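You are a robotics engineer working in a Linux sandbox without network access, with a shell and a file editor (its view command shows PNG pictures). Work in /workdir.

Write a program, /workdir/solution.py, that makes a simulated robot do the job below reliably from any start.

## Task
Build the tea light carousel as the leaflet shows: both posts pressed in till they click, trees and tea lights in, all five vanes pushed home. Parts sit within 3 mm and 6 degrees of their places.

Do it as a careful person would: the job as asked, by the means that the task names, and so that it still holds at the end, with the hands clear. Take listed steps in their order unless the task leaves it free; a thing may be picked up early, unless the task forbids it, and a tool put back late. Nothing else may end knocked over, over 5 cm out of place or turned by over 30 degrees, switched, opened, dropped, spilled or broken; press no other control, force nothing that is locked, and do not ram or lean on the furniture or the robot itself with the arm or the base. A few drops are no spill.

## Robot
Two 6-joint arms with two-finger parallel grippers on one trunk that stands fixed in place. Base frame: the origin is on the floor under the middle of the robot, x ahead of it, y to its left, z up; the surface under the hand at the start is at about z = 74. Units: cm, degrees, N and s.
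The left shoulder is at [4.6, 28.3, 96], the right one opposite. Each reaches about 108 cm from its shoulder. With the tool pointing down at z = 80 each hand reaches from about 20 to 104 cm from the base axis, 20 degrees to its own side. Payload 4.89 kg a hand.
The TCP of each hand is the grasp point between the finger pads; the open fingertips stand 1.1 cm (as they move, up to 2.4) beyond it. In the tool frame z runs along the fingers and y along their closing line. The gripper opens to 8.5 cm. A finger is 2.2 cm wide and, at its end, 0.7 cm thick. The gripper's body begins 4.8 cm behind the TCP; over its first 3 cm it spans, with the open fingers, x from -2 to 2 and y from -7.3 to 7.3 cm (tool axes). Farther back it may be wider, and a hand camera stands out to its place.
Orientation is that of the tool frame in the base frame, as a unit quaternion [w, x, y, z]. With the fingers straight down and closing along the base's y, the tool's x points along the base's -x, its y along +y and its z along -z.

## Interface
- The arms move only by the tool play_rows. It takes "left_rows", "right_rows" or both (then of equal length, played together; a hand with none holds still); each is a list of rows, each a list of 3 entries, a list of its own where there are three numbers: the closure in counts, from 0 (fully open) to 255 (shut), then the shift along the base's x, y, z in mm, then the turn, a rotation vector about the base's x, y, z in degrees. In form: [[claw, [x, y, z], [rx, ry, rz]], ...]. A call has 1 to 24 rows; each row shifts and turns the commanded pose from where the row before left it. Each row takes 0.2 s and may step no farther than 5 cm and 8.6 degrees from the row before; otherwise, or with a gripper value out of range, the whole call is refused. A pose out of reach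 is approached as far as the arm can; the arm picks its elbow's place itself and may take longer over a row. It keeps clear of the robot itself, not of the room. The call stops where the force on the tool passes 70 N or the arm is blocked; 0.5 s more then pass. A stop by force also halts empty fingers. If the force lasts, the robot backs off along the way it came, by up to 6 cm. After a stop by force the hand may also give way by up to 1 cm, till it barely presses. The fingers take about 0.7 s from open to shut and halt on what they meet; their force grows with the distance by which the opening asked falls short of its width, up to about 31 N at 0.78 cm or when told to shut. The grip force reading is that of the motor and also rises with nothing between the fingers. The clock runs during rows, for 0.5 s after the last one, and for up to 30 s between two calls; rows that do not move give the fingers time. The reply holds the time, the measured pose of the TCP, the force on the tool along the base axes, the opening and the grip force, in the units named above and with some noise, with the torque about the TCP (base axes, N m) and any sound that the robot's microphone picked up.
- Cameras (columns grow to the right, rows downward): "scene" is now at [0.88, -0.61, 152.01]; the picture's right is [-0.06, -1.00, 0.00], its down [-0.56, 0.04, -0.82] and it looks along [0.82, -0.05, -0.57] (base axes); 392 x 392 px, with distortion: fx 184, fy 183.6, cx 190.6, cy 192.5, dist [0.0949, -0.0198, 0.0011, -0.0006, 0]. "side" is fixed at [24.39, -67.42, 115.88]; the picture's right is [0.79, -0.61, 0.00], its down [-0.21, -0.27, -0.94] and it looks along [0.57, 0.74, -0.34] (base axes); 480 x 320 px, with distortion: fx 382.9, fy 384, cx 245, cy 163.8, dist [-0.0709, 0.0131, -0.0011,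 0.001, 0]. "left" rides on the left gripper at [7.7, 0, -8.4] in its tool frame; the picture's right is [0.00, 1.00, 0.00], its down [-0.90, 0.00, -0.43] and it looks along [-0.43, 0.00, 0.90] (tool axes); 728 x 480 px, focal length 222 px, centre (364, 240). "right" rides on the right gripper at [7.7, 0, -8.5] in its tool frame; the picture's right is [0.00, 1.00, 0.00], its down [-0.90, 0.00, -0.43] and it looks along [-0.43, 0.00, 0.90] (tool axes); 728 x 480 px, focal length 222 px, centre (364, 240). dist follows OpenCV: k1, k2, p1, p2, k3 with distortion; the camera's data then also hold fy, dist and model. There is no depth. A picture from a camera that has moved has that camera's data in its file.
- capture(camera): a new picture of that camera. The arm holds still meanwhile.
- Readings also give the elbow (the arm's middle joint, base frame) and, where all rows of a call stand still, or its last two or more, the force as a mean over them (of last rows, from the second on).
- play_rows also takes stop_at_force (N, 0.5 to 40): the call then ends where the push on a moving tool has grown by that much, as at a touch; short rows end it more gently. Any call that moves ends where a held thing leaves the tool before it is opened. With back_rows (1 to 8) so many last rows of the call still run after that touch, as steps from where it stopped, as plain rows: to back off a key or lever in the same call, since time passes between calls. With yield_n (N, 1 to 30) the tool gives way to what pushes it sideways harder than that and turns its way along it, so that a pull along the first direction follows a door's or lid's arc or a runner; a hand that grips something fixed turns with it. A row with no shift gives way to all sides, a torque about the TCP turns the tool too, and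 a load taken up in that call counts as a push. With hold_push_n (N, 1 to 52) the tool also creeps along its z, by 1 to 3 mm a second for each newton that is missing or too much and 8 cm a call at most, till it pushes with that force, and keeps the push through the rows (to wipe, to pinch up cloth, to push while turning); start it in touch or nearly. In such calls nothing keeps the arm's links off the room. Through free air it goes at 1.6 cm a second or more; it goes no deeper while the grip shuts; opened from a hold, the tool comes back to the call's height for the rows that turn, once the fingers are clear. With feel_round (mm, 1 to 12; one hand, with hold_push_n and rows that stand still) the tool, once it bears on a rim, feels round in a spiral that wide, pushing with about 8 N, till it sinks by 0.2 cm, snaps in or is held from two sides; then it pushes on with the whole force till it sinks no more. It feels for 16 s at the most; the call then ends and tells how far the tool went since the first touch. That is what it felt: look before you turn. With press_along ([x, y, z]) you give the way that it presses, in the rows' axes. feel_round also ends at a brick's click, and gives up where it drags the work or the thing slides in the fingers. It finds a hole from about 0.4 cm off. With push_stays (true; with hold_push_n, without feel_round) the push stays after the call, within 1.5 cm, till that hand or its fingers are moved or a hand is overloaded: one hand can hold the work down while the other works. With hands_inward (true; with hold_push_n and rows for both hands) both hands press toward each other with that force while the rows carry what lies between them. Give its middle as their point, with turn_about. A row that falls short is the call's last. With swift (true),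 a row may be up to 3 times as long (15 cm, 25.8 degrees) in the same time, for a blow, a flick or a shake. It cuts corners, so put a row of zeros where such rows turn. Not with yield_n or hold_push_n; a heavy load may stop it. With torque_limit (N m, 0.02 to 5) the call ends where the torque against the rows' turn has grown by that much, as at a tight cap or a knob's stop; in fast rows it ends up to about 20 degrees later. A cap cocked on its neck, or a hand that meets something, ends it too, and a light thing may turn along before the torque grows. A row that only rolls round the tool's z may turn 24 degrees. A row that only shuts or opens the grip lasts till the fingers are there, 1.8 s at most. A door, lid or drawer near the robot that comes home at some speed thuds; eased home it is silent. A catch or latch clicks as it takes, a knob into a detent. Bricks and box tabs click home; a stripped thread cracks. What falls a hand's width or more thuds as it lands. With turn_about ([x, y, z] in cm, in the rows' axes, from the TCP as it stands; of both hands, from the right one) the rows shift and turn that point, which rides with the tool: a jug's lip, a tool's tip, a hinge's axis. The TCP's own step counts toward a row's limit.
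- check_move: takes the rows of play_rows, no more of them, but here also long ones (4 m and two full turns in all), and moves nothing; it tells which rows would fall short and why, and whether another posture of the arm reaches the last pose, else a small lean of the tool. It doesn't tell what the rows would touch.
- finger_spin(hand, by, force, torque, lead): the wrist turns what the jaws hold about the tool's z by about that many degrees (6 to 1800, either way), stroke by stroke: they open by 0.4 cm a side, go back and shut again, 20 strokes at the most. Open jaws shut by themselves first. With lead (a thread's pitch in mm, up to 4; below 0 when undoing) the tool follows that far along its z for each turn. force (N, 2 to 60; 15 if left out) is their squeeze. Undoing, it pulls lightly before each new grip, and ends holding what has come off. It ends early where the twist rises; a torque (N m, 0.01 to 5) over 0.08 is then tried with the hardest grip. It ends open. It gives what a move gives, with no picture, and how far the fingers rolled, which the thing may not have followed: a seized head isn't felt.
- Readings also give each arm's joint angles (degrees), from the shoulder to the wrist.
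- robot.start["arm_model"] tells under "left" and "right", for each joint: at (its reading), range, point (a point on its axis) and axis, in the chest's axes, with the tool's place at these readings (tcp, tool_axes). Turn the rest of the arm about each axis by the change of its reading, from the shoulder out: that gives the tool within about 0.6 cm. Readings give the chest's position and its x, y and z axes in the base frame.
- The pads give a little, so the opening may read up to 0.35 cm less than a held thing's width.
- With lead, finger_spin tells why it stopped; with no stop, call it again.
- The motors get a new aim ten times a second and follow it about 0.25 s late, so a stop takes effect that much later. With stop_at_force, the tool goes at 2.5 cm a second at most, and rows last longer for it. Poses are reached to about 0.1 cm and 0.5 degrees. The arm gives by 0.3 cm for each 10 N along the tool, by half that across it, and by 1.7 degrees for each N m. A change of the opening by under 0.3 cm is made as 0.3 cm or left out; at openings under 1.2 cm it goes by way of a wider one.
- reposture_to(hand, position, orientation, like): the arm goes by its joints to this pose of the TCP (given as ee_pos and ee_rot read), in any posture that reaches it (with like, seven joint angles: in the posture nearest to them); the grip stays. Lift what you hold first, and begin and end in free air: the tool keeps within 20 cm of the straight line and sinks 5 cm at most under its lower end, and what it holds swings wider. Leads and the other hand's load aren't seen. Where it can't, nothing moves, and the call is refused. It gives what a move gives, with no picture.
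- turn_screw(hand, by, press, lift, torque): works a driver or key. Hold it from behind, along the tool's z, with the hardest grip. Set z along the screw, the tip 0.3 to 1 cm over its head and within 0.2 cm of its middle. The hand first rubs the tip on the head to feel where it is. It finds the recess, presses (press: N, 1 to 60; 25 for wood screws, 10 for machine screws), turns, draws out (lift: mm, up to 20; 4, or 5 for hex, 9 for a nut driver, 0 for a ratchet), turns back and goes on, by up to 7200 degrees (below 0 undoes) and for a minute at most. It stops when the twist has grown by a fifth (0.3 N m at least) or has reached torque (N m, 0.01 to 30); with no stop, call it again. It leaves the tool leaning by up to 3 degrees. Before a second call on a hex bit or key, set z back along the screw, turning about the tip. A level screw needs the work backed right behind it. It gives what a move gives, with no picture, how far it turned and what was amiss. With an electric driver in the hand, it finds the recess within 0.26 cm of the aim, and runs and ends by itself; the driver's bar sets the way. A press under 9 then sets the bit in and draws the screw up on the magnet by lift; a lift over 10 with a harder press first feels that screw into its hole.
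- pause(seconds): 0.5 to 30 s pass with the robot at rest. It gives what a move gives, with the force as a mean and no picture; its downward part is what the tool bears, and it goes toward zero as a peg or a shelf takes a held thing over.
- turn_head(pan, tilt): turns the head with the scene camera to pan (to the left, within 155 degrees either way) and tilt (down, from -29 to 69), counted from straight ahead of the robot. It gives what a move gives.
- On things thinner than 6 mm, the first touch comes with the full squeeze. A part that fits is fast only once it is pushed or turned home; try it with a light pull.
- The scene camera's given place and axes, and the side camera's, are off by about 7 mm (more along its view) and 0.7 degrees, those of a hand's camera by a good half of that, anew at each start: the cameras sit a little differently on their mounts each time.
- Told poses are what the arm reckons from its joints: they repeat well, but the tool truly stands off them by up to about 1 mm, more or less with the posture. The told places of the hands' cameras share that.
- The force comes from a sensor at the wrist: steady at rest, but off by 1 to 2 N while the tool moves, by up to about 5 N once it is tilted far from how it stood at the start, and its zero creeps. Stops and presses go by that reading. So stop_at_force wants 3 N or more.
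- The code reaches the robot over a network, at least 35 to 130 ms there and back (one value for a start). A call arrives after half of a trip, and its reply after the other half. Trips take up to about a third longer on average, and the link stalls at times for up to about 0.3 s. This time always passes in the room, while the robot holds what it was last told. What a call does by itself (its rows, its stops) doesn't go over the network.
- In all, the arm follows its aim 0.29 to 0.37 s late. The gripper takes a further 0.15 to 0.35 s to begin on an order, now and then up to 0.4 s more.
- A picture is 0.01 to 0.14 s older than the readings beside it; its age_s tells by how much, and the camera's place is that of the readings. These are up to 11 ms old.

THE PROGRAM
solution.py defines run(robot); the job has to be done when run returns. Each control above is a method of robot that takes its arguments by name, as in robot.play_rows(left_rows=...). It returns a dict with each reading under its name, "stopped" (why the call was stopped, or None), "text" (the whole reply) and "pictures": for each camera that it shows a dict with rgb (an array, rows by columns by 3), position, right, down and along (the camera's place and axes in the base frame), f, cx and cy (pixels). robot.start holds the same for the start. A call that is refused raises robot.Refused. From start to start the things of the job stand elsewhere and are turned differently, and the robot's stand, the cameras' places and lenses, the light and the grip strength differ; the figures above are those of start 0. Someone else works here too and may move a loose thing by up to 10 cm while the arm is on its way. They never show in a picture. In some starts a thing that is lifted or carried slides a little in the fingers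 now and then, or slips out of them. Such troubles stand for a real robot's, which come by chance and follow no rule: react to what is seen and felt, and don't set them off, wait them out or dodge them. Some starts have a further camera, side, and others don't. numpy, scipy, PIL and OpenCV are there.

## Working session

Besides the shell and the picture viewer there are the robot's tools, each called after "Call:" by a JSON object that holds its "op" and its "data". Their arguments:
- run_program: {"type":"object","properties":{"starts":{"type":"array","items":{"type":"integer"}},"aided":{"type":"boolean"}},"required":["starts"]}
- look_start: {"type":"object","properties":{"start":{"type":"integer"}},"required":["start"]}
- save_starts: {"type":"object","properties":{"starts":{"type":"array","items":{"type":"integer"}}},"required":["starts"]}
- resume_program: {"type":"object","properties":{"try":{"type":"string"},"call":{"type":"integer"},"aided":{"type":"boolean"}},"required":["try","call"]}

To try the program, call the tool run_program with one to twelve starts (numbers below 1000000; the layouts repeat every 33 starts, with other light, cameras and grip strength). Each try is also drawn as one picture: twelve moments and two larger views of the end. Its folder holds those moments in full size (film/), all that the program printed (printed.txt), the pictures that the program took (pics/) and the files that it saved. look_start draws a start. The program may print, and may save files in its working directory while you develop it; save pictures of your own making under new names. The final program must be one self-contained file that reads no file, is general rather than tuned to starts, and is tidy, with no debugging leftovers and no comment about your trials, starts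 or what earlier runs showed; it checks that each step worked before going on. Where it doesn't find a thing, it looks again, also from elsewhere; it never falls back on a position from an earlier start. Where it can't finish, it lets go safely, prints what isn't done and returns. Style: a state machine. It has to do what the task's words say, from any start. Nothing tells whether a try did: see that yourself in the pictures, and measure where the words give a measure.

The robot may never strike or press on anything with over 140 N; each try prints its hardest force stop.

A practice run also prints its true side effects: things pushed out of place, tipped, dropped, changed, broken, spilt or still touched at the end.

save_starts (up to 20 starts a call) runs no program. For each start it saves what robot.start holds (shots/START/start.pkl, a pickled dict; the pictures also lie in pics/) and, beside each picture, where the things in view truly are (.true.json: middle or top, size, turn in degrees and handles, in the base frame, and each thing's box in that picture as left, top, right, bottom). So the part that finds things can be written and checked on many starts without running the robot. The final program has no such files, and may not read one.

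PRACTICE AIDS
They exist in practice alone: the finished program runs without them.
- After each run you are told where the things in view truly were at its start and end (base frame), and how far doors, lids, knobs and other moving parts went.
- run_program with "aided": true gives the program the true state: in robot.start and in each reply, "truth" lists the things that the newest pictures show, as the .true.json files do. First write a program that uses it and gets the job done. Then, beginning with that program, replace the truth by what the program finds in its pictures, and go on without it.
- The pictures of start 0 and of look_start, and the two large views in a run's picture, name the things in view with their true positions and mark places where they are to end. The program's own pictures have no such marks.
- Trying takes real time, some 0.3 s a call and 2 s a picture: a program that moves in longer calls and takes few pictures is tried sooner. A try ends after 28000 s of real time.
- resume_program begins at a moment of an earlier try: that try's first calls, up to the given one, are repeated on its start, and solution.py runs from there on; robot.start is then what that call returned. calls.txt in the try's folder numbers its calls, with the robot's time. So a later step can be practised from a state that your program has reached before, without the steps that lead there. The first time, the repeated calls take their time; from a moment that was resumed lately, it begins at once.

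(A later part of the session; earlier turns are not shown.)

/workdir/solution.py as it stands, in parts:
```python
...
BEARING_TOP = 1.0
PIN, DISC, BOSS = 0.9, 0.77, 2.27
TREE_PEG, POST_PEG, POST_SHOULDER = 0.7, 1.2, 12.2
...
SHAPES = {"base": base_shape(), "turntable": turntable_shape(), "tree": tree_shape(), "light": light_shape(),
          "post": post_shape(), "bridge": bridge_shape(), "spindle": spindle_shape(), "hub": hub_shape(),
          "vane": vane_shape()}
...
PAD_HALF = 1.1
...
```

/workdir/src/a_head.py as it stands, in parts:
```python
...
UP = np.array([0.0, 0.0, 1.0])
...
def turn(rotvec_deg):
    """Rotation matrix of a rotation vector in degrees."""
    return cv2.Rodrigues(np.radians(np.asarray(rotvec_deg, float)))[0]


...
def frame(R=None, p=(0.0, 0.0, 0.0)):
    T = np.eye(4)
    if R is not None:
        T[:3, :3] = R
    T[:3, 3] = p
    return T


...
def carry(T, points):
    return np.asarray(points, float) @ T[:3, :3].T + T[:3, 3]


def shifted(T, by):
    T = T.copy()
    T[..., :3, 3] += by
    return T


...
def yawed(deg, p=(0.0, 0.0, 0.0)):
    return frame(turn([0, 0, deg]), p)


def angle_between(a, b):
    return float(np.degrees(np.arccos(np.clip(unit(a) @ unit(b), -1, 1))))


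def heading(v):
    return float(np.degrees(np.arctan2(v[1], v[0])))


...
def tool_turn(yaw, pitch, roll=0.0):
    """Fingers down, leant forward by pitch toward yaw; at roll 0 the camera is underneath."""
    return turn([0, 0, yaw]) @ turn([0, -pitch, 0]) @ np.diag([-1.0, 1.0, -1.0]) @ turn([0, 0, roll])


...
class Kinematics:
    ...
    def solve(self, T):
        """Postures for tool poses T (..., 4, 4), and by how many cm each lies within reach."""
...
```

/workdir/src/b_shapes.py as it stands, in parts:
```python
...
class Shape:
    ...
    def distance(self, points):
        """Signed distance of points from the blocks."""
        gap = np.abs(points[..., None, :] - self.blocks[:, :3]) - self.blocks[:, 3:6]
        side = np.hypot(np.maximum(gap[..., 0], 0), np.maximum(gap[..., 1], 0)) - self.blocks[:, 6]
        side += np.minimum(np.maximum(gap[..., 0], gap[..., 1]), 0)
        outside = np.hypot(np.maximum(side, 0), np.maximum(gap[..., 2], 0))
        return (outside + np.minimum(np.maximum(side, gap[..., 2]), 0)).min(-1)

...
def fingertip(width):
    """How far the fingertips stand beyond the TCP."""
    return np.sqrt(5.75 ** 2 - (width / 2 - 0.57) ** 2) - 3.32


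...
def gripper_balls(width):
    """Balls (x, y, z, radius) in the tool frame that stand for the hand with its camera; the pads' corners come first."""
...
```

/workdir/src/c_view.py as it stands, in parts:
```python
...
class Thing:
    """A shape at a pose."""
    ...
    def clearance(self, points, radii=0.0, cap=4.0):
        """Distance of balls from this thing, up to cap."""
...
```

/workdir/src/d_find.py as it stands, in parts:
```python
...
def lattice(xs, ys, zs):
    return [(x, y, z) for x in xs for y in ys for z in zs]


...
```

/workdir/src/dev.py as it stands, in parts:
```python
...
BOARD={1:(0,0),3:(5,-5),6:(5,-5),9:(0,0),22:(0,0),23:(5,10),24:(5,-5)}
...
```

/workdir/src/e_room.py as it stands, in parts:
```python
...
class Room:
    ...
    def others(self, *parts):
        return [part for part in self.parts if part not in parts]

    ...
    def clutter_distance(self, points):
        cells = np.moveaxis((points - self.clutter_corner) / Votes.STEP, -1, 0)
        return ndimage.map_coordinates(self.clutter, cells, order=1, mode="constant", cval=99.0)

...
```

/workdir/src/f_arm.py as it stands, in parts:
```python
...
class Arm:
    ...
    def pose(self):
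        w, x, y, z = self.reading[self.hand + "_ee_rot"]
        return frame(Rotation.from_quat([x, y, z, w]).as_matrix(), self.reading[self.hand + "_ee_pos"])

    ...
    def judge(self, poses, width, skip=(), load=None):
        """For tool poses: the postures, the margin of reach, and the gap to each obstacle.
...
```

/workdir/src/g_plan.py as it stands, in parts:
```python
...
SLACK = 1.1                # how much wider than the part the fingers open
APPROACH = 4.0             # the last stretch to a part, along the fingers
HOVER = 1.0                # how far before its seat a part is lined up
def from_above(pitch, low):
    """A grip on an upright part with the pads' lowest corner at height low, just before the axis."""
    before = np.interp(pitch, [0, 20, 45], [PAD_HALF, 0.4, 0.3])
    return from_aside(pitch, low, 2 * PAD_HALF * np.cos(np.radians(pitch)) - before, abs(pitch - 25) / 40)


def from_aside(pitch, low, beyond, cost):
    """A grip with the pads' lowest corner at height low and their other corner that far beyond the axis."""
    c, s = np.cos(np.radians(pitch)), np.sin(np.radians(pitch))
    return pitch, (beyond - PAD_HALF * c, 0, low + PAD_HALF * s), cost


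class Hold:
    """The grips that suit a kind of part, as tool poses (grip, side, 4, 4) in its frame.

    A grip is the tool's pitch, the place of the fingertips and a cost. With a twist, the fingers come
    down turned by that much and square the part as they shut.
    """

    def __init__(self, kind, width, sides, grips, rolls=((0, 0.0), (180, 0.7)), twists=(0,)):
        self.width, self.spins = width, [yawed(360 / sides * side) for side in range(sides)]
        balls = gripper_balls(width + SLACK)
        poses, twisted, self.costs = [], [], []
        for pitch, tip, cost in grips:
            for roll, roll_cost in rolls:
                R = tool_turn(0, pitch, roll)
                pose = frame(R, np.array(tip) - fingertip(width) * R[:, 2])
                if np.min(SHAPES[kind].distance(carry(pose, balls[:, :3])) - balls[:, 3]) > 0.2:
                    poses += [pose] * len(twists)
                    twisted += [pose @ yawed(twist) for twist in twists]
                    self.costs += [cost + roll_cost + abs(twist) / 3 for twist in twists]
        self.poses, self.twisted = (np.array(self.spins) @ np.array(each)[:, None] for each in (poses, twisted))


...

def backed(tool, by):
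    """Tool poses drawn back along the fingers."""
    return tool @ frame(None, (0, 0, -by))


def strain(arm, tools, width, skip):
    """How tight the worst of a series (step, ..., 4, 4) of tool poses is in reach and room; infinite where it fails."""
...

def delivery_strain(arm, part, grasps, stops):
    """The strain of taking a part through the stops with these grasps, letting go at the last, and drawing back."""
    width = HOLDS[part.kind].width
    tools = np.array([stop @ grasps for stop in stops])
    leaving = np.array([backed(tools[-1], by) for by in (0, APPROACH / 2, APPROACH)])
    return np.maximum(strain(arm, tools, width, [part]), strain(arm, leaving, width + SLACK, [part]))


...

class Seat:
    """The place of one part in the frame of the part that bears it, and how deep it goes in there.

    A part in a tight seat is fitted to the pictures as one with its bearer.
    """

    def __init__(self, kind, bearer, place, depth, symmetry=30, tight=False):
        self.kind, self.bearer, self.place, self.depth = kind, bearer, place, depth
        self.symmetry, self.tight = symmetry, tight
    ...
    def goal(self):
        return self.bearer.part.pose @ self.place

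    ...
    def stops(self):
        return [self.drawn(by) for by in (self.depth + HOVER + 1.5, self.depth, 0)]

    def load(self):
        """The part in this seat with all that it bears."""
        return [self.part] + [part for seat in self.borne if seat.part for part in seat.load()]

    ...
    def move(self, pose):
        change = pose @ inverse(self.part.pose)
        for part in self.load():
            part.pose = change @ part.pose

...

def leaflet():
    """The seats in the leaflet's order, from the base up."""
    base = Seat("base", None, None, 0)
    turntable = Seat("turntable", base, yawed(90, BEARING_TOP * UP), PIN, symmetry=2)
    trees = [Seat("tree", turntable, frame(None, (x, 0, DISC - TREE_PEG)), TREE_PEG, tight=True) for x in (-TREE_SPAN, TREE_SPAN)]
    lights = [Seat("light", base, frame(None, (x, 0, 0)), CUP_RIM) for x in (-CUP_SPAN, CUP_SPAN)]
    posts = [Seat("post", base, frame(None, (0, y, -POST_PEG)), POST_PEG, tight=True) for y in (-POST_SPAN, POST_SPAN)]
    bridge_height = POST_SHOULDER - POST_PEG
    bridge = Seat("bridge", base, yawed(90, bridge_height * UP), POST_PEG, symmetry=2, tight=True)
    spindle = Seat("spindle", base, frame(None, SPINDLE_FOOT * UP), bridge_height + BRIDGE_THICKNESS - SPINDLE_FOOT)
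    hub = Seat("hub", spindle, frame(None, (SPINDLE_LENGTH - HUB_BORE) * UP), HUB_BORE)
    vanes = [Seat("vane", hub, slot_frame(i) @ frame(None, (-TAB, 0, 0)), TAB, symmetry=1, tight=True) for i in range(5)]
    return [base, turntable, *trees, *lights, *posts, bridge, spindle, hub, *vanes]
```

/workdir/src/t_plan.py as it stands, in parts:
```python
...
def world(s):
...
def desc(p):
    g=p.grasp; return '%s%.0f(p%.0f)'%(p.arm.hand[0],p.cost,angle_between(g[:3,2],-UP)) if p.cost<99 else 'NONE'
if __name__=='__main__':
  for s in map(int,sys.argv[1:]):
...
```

```bash
cd /workdir; cat > /tmp/a.py <<'EOF'
__name__='x'
exec(open('/workdir/src/t_plan.py').read())
hold=HOLDS['tree']
pit=[round(angle_between(g[:3,2],-UP)) for g in hold.poses[:,0]]; roll=[int(g[2,0]>0) for g in hold.poses[:,0]]
for s in (1,23,24):
    room,arms=world(s); seats=leaflet(); seats[0].part=room.parts[0]
    seats[1].place=yawed(0,BEARING_TOP*UP); tt=[p for p in room.parts if p.kind=='turntable'][0]; seats[1].part=tt; tt.pose=seats[1].goal
    part=max([p for p in room.parts if p.kind=='tree'],key=lambda p:p.tilt); arm=arms[0]
    tk=strain(arm,np.array([backed(part.pose@hold.twisted,b) for b in (0,2,4)]),3.3,[part])
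    dl=delivery_strain(arm,part,hold.poses,seats[2].stops())
    print(s,part.middle,part.tilt)
    for k in range(len(pit)):
        if pit[k]>60 and roll[k]:
            q,reach,gaps=arm.judge(part.pose@hold.twisted[k],3.3,[part]); j=np.argmax(np.minimum(reach,gaps.min(0)))
            q2,reach2,gaps2=arm.judge(seats[2].goal@hold.poses[k],3.3,[part]); j2=np.argmax(np.minimum(reach2,gaps2.min(0)))
            print(' p',pit[k],'take %.1f'%tk[k].min(),'r%.1f'%reach[j],gaps[:4,j].round(2),'| put %.1f'%dl[k].min(),np.flatnonzero(np.isfinite(dl[k])),'r%.1f'%reach2[j2],gaps2[:5,j2].round(1),q2[j2].round())
EOF
python /tmp/a.py
```

```text
1 [85.5        43.5        74.81406141] 99.0
 p 70 take inf r6.6 [-0.86  4.   -1.13  4.  ] | put 1.7 [ 2 25 27] r3.7 [1.2 4.  4.  0.3 1.2] [  -6.   25.  -58.   58.  -49. -155.]
 p 70 take inf r6.6 [-0.96  4.   -1.12  4.  ] | put 1.7 [25 27] r1.8 [0.4 4.  4.  0.2 1.7] [ -14.   26.  -63.   69.  -21. -172.]
 p 70 take inf r6.6 [-1.12  4.   -1.11  4.  ] | put 2.1 [25 27] r0.2 [3.2 4.  4.  2.4 1.7] [-36.  17. -41.  41.  63. 134.]
 p 77 take inf r10.3 [-0.01  4.    0.4   4.  ] | put inf [] r-2.6 [1.3 3.6 4.  0.4 0.9] [  -3.   20.  -51.   33.  -75. -124.]
 p 77 take inf r10.3 [-0.13  4.    0.41  4.  ] | put inf [] r-2.6 [1.2 3.6 4.  0.3 0.9] [  -3.   20.  -51.   33.  -74. -124.]
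 p 77 take inf r10.3 [-0.3   4.    0.43  4.  ] | put inf [] r-2.6 [1.2 3.5 4.  0.3 0.9] [  -3.   20.  -51.   33.  -74. -124.]
 p 84 take 1.0 r12.0 [-0.01  4.    2.96  4.  ] | put inf [] r-4.1 [1.8 4.  4.  0.9 0.7] [-38.  -4.  -4. -51.  80.  38.]
 p 84 take inf r12.0 [-0.13  4.    2.97  4.  ] | put inf [] r-4.1 [1.8 4.  4.  0.9 0.7] [-37.  -4.  -4. -51.  80.  39.]
 p 84 take inf r12.0 [-0.31  4.    3.    4.  ] | put inf [] r-4.1 [1.8 4.  4.  0.9 0.7] [-37.  -4.  -4. -51.  81.  39.]
 p 91 take 1.0 r13.7 [-0.01  4.    4.    4.  ] | put inf [] r-4.0 [-6.1  4.   4.  -0.8  0.1] [ -24.   11.  -62.   91.   12. -180.]
 p 91 take inf r13.7 [-0.13  4.    4.    4.  ] | put inf [] r-4.0 [-6.2  4.   4.  -0.8  0.1] [ -24.   11.  -62.   91.   12. -180.]
 p 91 take inf r13.7 [-0.31  4.    4.    4.  ] | put inf [] r-4.0 [-6.3  4.   4.  -0.8  0.1] [ -24.   11.  -61.   91.   12. -180.]
23 [86.3        52.1        74.81406141] 99.0
 p 70 take inf r8.8 [-0.    4.    0.74  3.4 ] | put 1.0 [ 0  1  2  3 25 26 27] r0.6 [1.3 4.  4.  2.8 1.8] [-18.  24. -59.  69.  17. 174.]
 p 70 take inf r8.8 [-0.12  4.    0.75  3.38] | put 1.0 [ 0  1  2  3 25 26 27] r0.6 [1.3 4.  4.  2.7 1.8] [-18.  24. -59.  69.  17. 174.]
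 p 70 take inf r8.8 [-0.3   4.    0.77  3.35] | put 1.0 [ 0  1  2  3 25 26 27] r0.6 [1.2 4.  4.  2.6 1.8] [-18.  24. -59.  69.  17. 174.]
 p 77 take 1.0 r10.4 [-0.01  4.    3.2   3.35] | put inf [] r-1.4 [-1.5  4.   4.   1.1  1.2] [  -8.   21.  -64.   77.  -15. -176.]
 p 77 take inf r10.4 [-0.13  4.    3.22  3.33] | put inf [] r-1.4 [-1.6  4.   4.   1.   1.2] [  -8.   21.  -64.   77.  -15. -176.]
 p 77 take inf r10.4 [-0.3   4.    3.24  3.3 ] | put inf [] r-1.4 [-1.7  4.   4.   0.8  1.2] [  -8.   21.  -64.   77.  -15. -176.]
 p 84 take 1.0 r12.0 [-0.01  4.    4.    3.3 ] | put inf [] r-2.8 [-3.   4.   4.   0.3  0.7] [  -8.   17.  -64.   84.  -16. -178.]
 p 84 take inf r12.0 [-0.13  4.    4.    3.28] | put inf [] r-2.8 [-3.1  4.   4.   0.2  0.7] [  -8.   16.  -64.   84.  -16. -178.]
 p 84 take inf r12.0 [-0.31  4.    4.    3.25] | put inf [] r-2.8 [-3.2  4.   4.   0.   0.7] [  -8.   16.  -64.   84.  -16. -178.]
 p 91 take 1.0 r13.6 [-0.01  4.    4.    3.22] | put inf [] r-4.1 [-3.7  4.   4.  -0.8  0.1] [ -13.   11.  -63.   91.    1. -180.]
 p 91 take inf r13.6 [-0.13  4.    4.    3.21] | put inf [] r-4.1 [-3.8  4.   4.  -0.8  0.1] [ -13.   11.  -63.   91.    1. -180.]
 p 91 take inf r13.6 [-0.31  4.    4.    3.18] | put inf [] r-4.1 [-4.   4.   4.  -0.8  0.1] [ -13.   11.  -63.   91.    1. -180.]
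24 [91.8       22.7       76.2452019] 80.0
 p 70 take inf r13.3 [ 0.69  0.47  4.   -0.18] | put 1.3 [ 0  1  2 25] r4.2 [0.6 4.  4.  1.  1.8] [-30.  17. -47.  67.  28. 169.]
 p 70 take inf r12.6 [0.98 0.02 4.   0.11] | put 1.3 [ 0  1  2 25] r4.2 [0.5 4.  4.  0.9 1.8] [-30.  17. -47.  67.  28. 169.]
 p 70 take inf r12.6 [ 0.81 -0.13  4.   -0.06] | put 1.4 [ 0  1  2 25] r4.1 [0.5 4.  4.  0.8 1.8] [-30.  17. -47.  67.  28. 169.]
 p 77 take inf r15.4 [ 0.7   0.49  4.   -0.17] | put inf [] r-2.1 [-0.   2.8  4.  -0.9  0.9] [  -6.   11.  -40.   42.  -72. -133.]
 p 77 take inf r15.4 [ 0.6   0.39  4.   -0.27] | put inf [] r-2.1 [-0.1  2.8  4.  -0.9  0.9] [  -6.   11.  -40.   42.  -72. -134.]
 p 77 take inf r15.4 [ 0.45  0.24  4.   -0.42] | put inf [] r-2.1 [-0.1  2.7  4.  -1.   0.9] [  -6.   11.  -40.   42.  -72. -134.]
 p 84 take inf r14.6 [ 0.53  0.31  4.   -0.34] | put inf [] r-3.9 [1.8 0.9 4.  0.9 0.9] [ -6.  -3.  -3. -64. -76. -26.]
 p 84 take inf r14.6 [ 0.42  0.2   4.   -0.42] | put inf [] r-3.9 [1.8 0.9 4.  0.9 0.9] [ -6.  -3.  -3. -64. -76. -26.]
 p 84 take inf r14.6 [ 0.27  0.05  4.   -0.45] | put inf [] r-3.8 [1.8 0.9 4.  0.9 0.8] [ -6.  -3.  -3. -63. -77. -26.]
 p 91 take inf r12.5 [ 0.3   0.08  4.   -0.4 ] | put inf [] r-3.9 [-6.5  4.   4.  -0.8  0.1] [ -26.    5.  -50.   91.   14. -180.]
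 p 91 take inf r12.5 [ 0.19 -0.03  4.   -0.5 ] | put inf [] r-3.9 [-6.6  4.   4.  -0.8  0.1] [ -26.    5.  -50.   91.   14. -180.]
 p 91 take inf r12.6 [ 0.04 -0.18  4.   -0.66] | put inf [] r-3.9 [-6.8  4.   4.  -0.8  0.1] [ -26.    4.  -50.   91.   14. -180.]
```

```bash
cd /workdir; python - <<'EOF'
s=open('/workdir/src/g_plan.py').read()
a=s.index("class Hold:"); b=s.index("def backed(")
s=s[:a]+'''def by_edges(pitch, depth, cost):
    """A grip on a vane's straight edges with the pads' lowest corner that far below its middle plane."""
    return pitch, (5.9, 0, PAD_HALF * abs(np.sin(np.radians(pitch))) - depth), cost


class Hold:
    """The grips that suit a kind of part, as tool poses (grip, side, 4, 4) in its frame.

    A grip is given as the tool's pitch, the place of the fingertips and a cost.
    """

    def __init__(self, kind, width, sides, grips):
        self.width, self.spins = width, np.array([yawed(360 / sides * side) for side in range(sides)])
        balls = gripper_balls(width + SLACK)
        poses, costs = [], []
        for pitch, tip, cost in grips:
            for roll in (0, 180):
                R = tool_turn(0, pitch, roll)
                pose = frame(R, np.array(tip) - fingertip(width) * R[:, 2])
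                if np.min(SHAPES[kind].distance(carry(pose, balls[:, :3])) - balls[:, 3]) > 0.2:
                    poses.append(pose)
                    costs.append(cost + roll / 180 * (5.0 if kind == "vane" else 0.7))
        self.poses, self.costs = self.spins @ np.array(poses)[:, None], np.array(costs)[:, None]


HOLDS = {kind: Hold(kind, *rest) for kind, *rest in [
    ("turntable", 2.15, 30, [from_above(pitch, DISC + 0.25) for pitch in (0, 15, 30, 45)]),
    ("tree", 2.2, 30, [from_above(pitch, TREE_PEG + 0.18) for pitch in (0, 15, 30, 45)]
     + [from_aside(pitch, low, beyond, 1.5 + 6 * (0.95 - beyond))
        for pitch, low in ((54, 0.42), (60, 0.46), (66, 0.5)) for beyond in (0.71, 0.79, 0.87, 0.95)]
     + [from_aside(pitch, 0.1, beyond, 3 * (0.75 - beyond)) for pitch in (75, 87, 99, 111) for beyond in (0.45, 0.75)]),
    ("light", 3.8, 30, [from_above(pitch, 0.6) for pitch in (0, 15, 30, 45)]),
    ("post", 1.4, 30, [from_aside(pitch, low, beyond, abs(pitch - 45) / 30 + 1.5 * (1.5 - beyond))
                       for pitch in (30, 45, 60, 75, 90) for low in (6.5, 9.0) for beyond in (1.5, 0.65)]),
    ("bridge", 2.6, 2, [from_above(pitch, 0.15) for pitch in (0, 10, 20, 30, 40)]),
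    ("spindle", 1.0, 30, [from_aside(pitch, 11.2, beyond, abs(pitch - 55) / 30 + 1.5 * (1.4 - beyond))
                          for pitch in (30, 42, 55, 68, 85) for beyond in (1.4, 0.44)]),
    ("hub", 5.2, 30, [from_above(pitch, 0.3) for pitch in (0, 15, 30, 45)]),
    ("vane", 3.6, 1, [by_edges(pitch, 0.55 + abs(pitch) / 150, abs(pitch - 6) / 12) for pitch in (-12, 0, 6, 12, 18, 24)]
     + [by_edges(0, 0.3, 2.0), by_edges(0, 0.12, 4.0)])]}


def kept_off(kind, grasps):
    """By how much the fingertips, landing on the turntable, keep a tree from going all the way in."""
    tips = grasps[..., 2, 3] + fingertip(HOLDS[kind].width) * grasps[..., 2, 2] - PAD_HALF * np.abs(grasps[..., 2, 0])
    return np.maximum(TREE_PEG - tips, 0) * (kind == "tree")


'''+s[b:]
a=s.index("def delivery_strain("); b=s.index("class Seat:")
s=s[:a]+'''def delivery_strain(arm, part, grasps, seat):
    """The strain of taking a part to its seat with these grasps, letting go and drawing back."""
    width, short = HOLDS[part.kind].width, kept_off(part.kind, grasps) * (seat.depth > 0)
    grasps = shifted(grasps, (short + 0.1 * (short > 0))[..., None] * UP)
    tools = np.array([stop @ grasps for stop in seat.stops()])
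    leaving = np.array([backed(tools[-1], by) for by in (0, APPROACH / 2, APPROACH)])
    cost = np.maximum(strain(arm, tools, width, [part]), strain(arm, leaving, width + SLACK, [part]))
    return np.where(short < 0.4, cost, np.inf)


class Plan:
    """The best grasp by which an arm can take a part to a seat or, without one, just hold it."""

    def __init__(self, arm, part, seat=None):
        self.arm, self.part, self.seat, self.cost = arm, part, seat, np.inf
        hold = HOLDS[part.kind]
        ends = [part.pose] + [part.pose @ END_FOR_END] * (part.kind == "spindle" and part.tilt > 45)
        takings = [hold.costs + strain(arm, np.array([backed(pose @ hold.poses, by) for by in (0, APPROACH / 2, APPROACH)]),
                                       hold.width + SLACK, [part]) for pose in ends]
        if np.isinf(takings).all():
            return
        delivery = delivery_strain(arm, part, hold.poses, seat) if seat else np.zeros(hold.poses.shape[:2])
        last_roll = arm.kinematics.solve((seat.goal if seat else part.pose) @ hold.poses)[0][..., 5]
        for pose, taking in zip(ends, takings):
            first_roll = arm.kinematics.solve(pose @ hold.poses)[0][..., 5]
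            for spin in range(0, len(hold.spins), len(hold.spins) // seat.symmetry) if seat else [0]:
                costs = taking + np.roll(delivery, -spin, 1) + np.abs(first_roll - np.roll(last_roll, -spin, 1)) / 200
                if costs.min() < self.cost:
                    self.cost, self.pose = costs.min(), pose
                    self.grasp = hold.poses[np.unravel_index(costs.argmin(), costs.shape)]


def cheapest(plans):
    """The best of some plans, or None if none of them works."""
    best = min(plans, key=lambda plan: plan.cost, default=None)
    return best if best and np.isfinite(best.cost) else None


'''+s[b:]
s=s.replace('''def leaflet():''','''class RestingPlace:
    """A free spot on the mat where a part can be put down, to be taken up again in a better way."""

    depth, way_out = 0.0, UP

    def __init__(self, part, spot, yaw):
        lying = part.kind in LYING_TILT and part.tilt > 45
        R = turn([0, 0, yaw]) @ turn([0, LYING_TILT[part.kind] * lying if lying else 0, 0])
        balls = part.shape.balls
        self.goal = frame(R, spot - R @ part.centre * [1, 1, 0] - np.min(balls[:, :3] @ R[2] - balls[:, 3]) * UP)
        self.kind, self.symmetry = part.kind, len(HOLDS[part.kind].spins)

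    def drawn(self, by):
        return shifted(self.goal, by * UP)

    def stops(self):
        return [self.drawn(by) for by in (HOVER + 1.5, 0.1)]


def resting_places(room, part):
    """Resting places for a part at a few roomy spots, nearest the robot's middle first."""
    grid = lattice(*(np.arange(3 - half, half - 2.9, 2.0) for half in MAT_HALF), [0.0])
    spots = carry(room.board.pose, grid)
    room_round = np.min([room.clutter_distance(spots + 0.5 * UP)]
                        + [other.clearance(spots + 0.5 * UP, cap=20.0) for other in room.others(part)], 0)
    spare = room_round - np.linalg.norm(part.half)
    score = np.where(spare > 0.8, np.minimum(spare, 5.0) - np.linalg.norm(spots[:, :2], axis=1) / 10, -np.inf)
    for _ in range(5):
        if np.isfinite(score.max()):
            spot = spots[score.argmax()]
            score[np.linalg.norm(spots - spot, axis=1) < 7] = -np.inf
            flat = part.kind == "vane"
            for yaw in (180, 150, 210, 120, 240) if part.kind in LYING_TILT else (0,) if flat else (90,):
                yield RestingPlace(part, spot, yaw)


def leaflet():''')
s=s.replace("LYING_TILT[part.kind] * lying if lying else 0","LYING_TILT[part.kind] if lying else 0")
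open('/workdir/src/g_plan.py','w').write(s)

s=open('/workdir/src/t_plan.py').read()
a=s.index("if __name__")
s=s[:a]+'''from scipy.optimize import linear_sum_assignment
def detour(arms,room,part,seats):
    was=part.pose
    for place in resting_places(room,part):
        first=cheapest(Plan(a,part,place) for a in arms)
        if first:
            part.pose=place.goal; second=cheapest(Plan(a,part,x) for a in arms for x in seats); part.pose=was
            if second: return first,second
    return None,None
if __name__=='__main__':
  for s in map(int,sys.argv[1:]):
    t=time.time(); room,arms=world(s); seats=leaflet(); out='%d:'%s
    if s in BOARD:
        room.table_edge,bp,room.clutter,room.clutter_corner,parts=pickle.load(open('/workdir/v/room%d.pkl'%s,'rb')); room.parts=[Thing(*p) for p in parts]
        for p in room.parts:
            if p.kind=='tree' and p.tilt>45: out+=' [az %.0f t %.0f h %.2f]'%(heading(p.pose[:3,2]),p.tilt,carry(p.pose,[0,0,2.3])[2])
        room.parts[0].pose=frame(None,[*room.parts[0].pose[:2,3],76.87])
    seats[0].part=room.parts[0]
    for kind in HOLDS:
        while True:
            op=[x for x in seats if x.kind==kind and not x.part]
            lo=[p for p in room.parts if p.kind==kind and all(p is not x.part for x in seats)]
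            if not op or not lo: break
            if kind=='vane':
                h=op[0].bearer; h.move(h.part.pose@yawed(-58-op[0].bearing)); op=op[:1]
            PL=[[cheapest(Plan(a,p,x) for a in arms) for x in op] for p in lo]; C=np.array([[p.cost if p else 1e3 for p in r] for r in PL])
            i,j=max(zip(*linear_sum_assignment(C)),key=lambda ij:C[ij]); P=PL[i][j]; out+=' '+kind[:3]
            if not P:
                F,P=detour(arms,room,lo[i],op); out+=' via %s %s'%((desc(F),F.seat.goal[:2,3].round()) if F else ('NONE',''))
            if P: out+=' '+desc(P)
            st=P.seat if P else op[j]; st.part=lo[i]; lo[i].pose=st.goal
    print(out,'%.0fs'%(time.time()-t),flush=True)
'''
open('/workdir/src/t_plan.py','w').write(s)
EOF
export OMP_NUM_THREADS=1; (python src/t_find.py 1 1 3 6 >/dev/null;  python src/t_plan.py 1 3 6 0 7 29 > /tmp/o1 2>&1 ) & (python src/t_find.py 1 23 24 >/dev/null; python src/t_plan.py 23 24 10 18 20 22 > /tmp/o2 2>&1); wait; cat /tmp/o1 /tmp/o2
```

```text
1: [az 86 t 100 h 74.92] tur l0(p30) tre via l2(p87) [70. -9.] l4(p54) tre l1(p30) lig r1(p30) lig r1(p30) pos l0(p45) pos l0(p45) bri l1(p30) spi l0(p55) hub r1(p30) van r1(p6) van r1(p6) van r1(p6) van r1(p6) van r1(p6) 41s
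3: [az 94 t 99 h 74.73] tur l0(p30) tre via l3(p87) [ 75. -22.] l4(p54) tre r1(p30) lig r1(p30) lig r1(p30) pos l0(p45) pos l0(p45) bri r1(p30) spi l0(p55) hub r1(p30) van r1(p6) van r1(p6) van r1(p6) van r2(p6) van r2(p6) 33s
6: [az 177 t 100 h 75.82] tur l0(p30) tre r4(p54) tre l1(p30) lig r1(p30) lig r1(p30) pos l0(p45) pos l0(p45) bri r2(p30) spi l0(p55) hub r0(p30) van r1(p6) van r1(p6) van r1(p6) van r1(p6) van r2(p6) 30s
0: tur l1(p30) tre l1(p30) tre l1(p30) lig r1(p30) lig r1(p30) pos l0(p45) pos l0(p45) bri l1(p30) spi l0(p55) hub r0(p30) van r1(p6) van r1(p6) van r1(p6) van r1(p6) van r1(p6) 38s
7: tur l1(p30) tre l1(p30) tre l1(p30) lig l1(p30) lig r1(p30) pos l0(p45) pos l0(p45) bri l1(p20) spi l0(p55) hub l0(p30) van r1(p6) van r1(p6) van r1(p6) van r1(p6) van r2(p6) 30s
29: tur l1(p30) tre via l3(p75) [70. -9.] l4(p54) tre l1(p30) lig l1(p30) lig r1(p30) pos l0(p45) pos l0(p45) bri r1(p30) spi l0(p55) hub r0(p30) van r1(p6) van r1(p6) van r1(p6) van r1(p6) van r1(p6) 37s
23: [az 83 t 99 h 75.02] tur l0(p30) tre via l2(p99) [75. 27.] r4(p54) tre l1(p30) lig l1(p30) lig r1(p30) pos l0(p45) pos l0(p45) bri l1(p30) spi l0(p55) hub l0(p30) van r1(p6) van r1(p6) van r2(p6) van r3(p12) van r4(p12) 28s
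24: [az 4 t 81 h 76.11] tur r0(p30) tre via l2(p87) [75. 10.] l4(p54) tre l2(p30) lig r1(p30) lig r1(p30) pos l0(p45) pos l0(p45) bri r1(p30) spi l0(p55) hub r0(p30) van r1(p6) van r1(p6) van r1(p6) van r1(p6) van r2(p6) 30s
10: tur r1(p30) tre l1(p30) tre r1(p30) lig r1(p30) lig r1(p30) pos l0(p45) pos l0(p45) bri r1(p30) spi l0(p55) hub r0(p30) van r1(p6) van r1(p6) van r1(p6) van r1(p6) van r1(p6) 31s
18: tur l1(p30) tre via l3(p99) [70. 27.] r4(p54) tre l1(p30) lig r1(p30) lig l1(p30) pos l0(p45) pos l0(p45) bri l1(p20) spi l0(p55) hub l0(p30) van r1(p6) van r1(p6) van r1(p6) van r1(p6) van r2(p6) 37s
20: tur r1(p30) tre l6(p54) tre l2(p30) lig r1(p30) lig r1(p30) pos l0(p45) pos l0(p45) bri r1(p30) spi l0(p55) hub r0(p30) van r1(p6) van r1(p6) van r1(p6) van r1(p6) van r1(p6) 25s
22: tur l0(p30) tre l1(p30) tre l1(p30) lig l1(p30) lig r1(p30) pos l0(p45) pos l0(p45) bri r1(p30) spi l0(p55) hub r1(p30) van r1(p6) van r1(p6) van r1(p6) van r1(p6) van r1(p6) 34s
```

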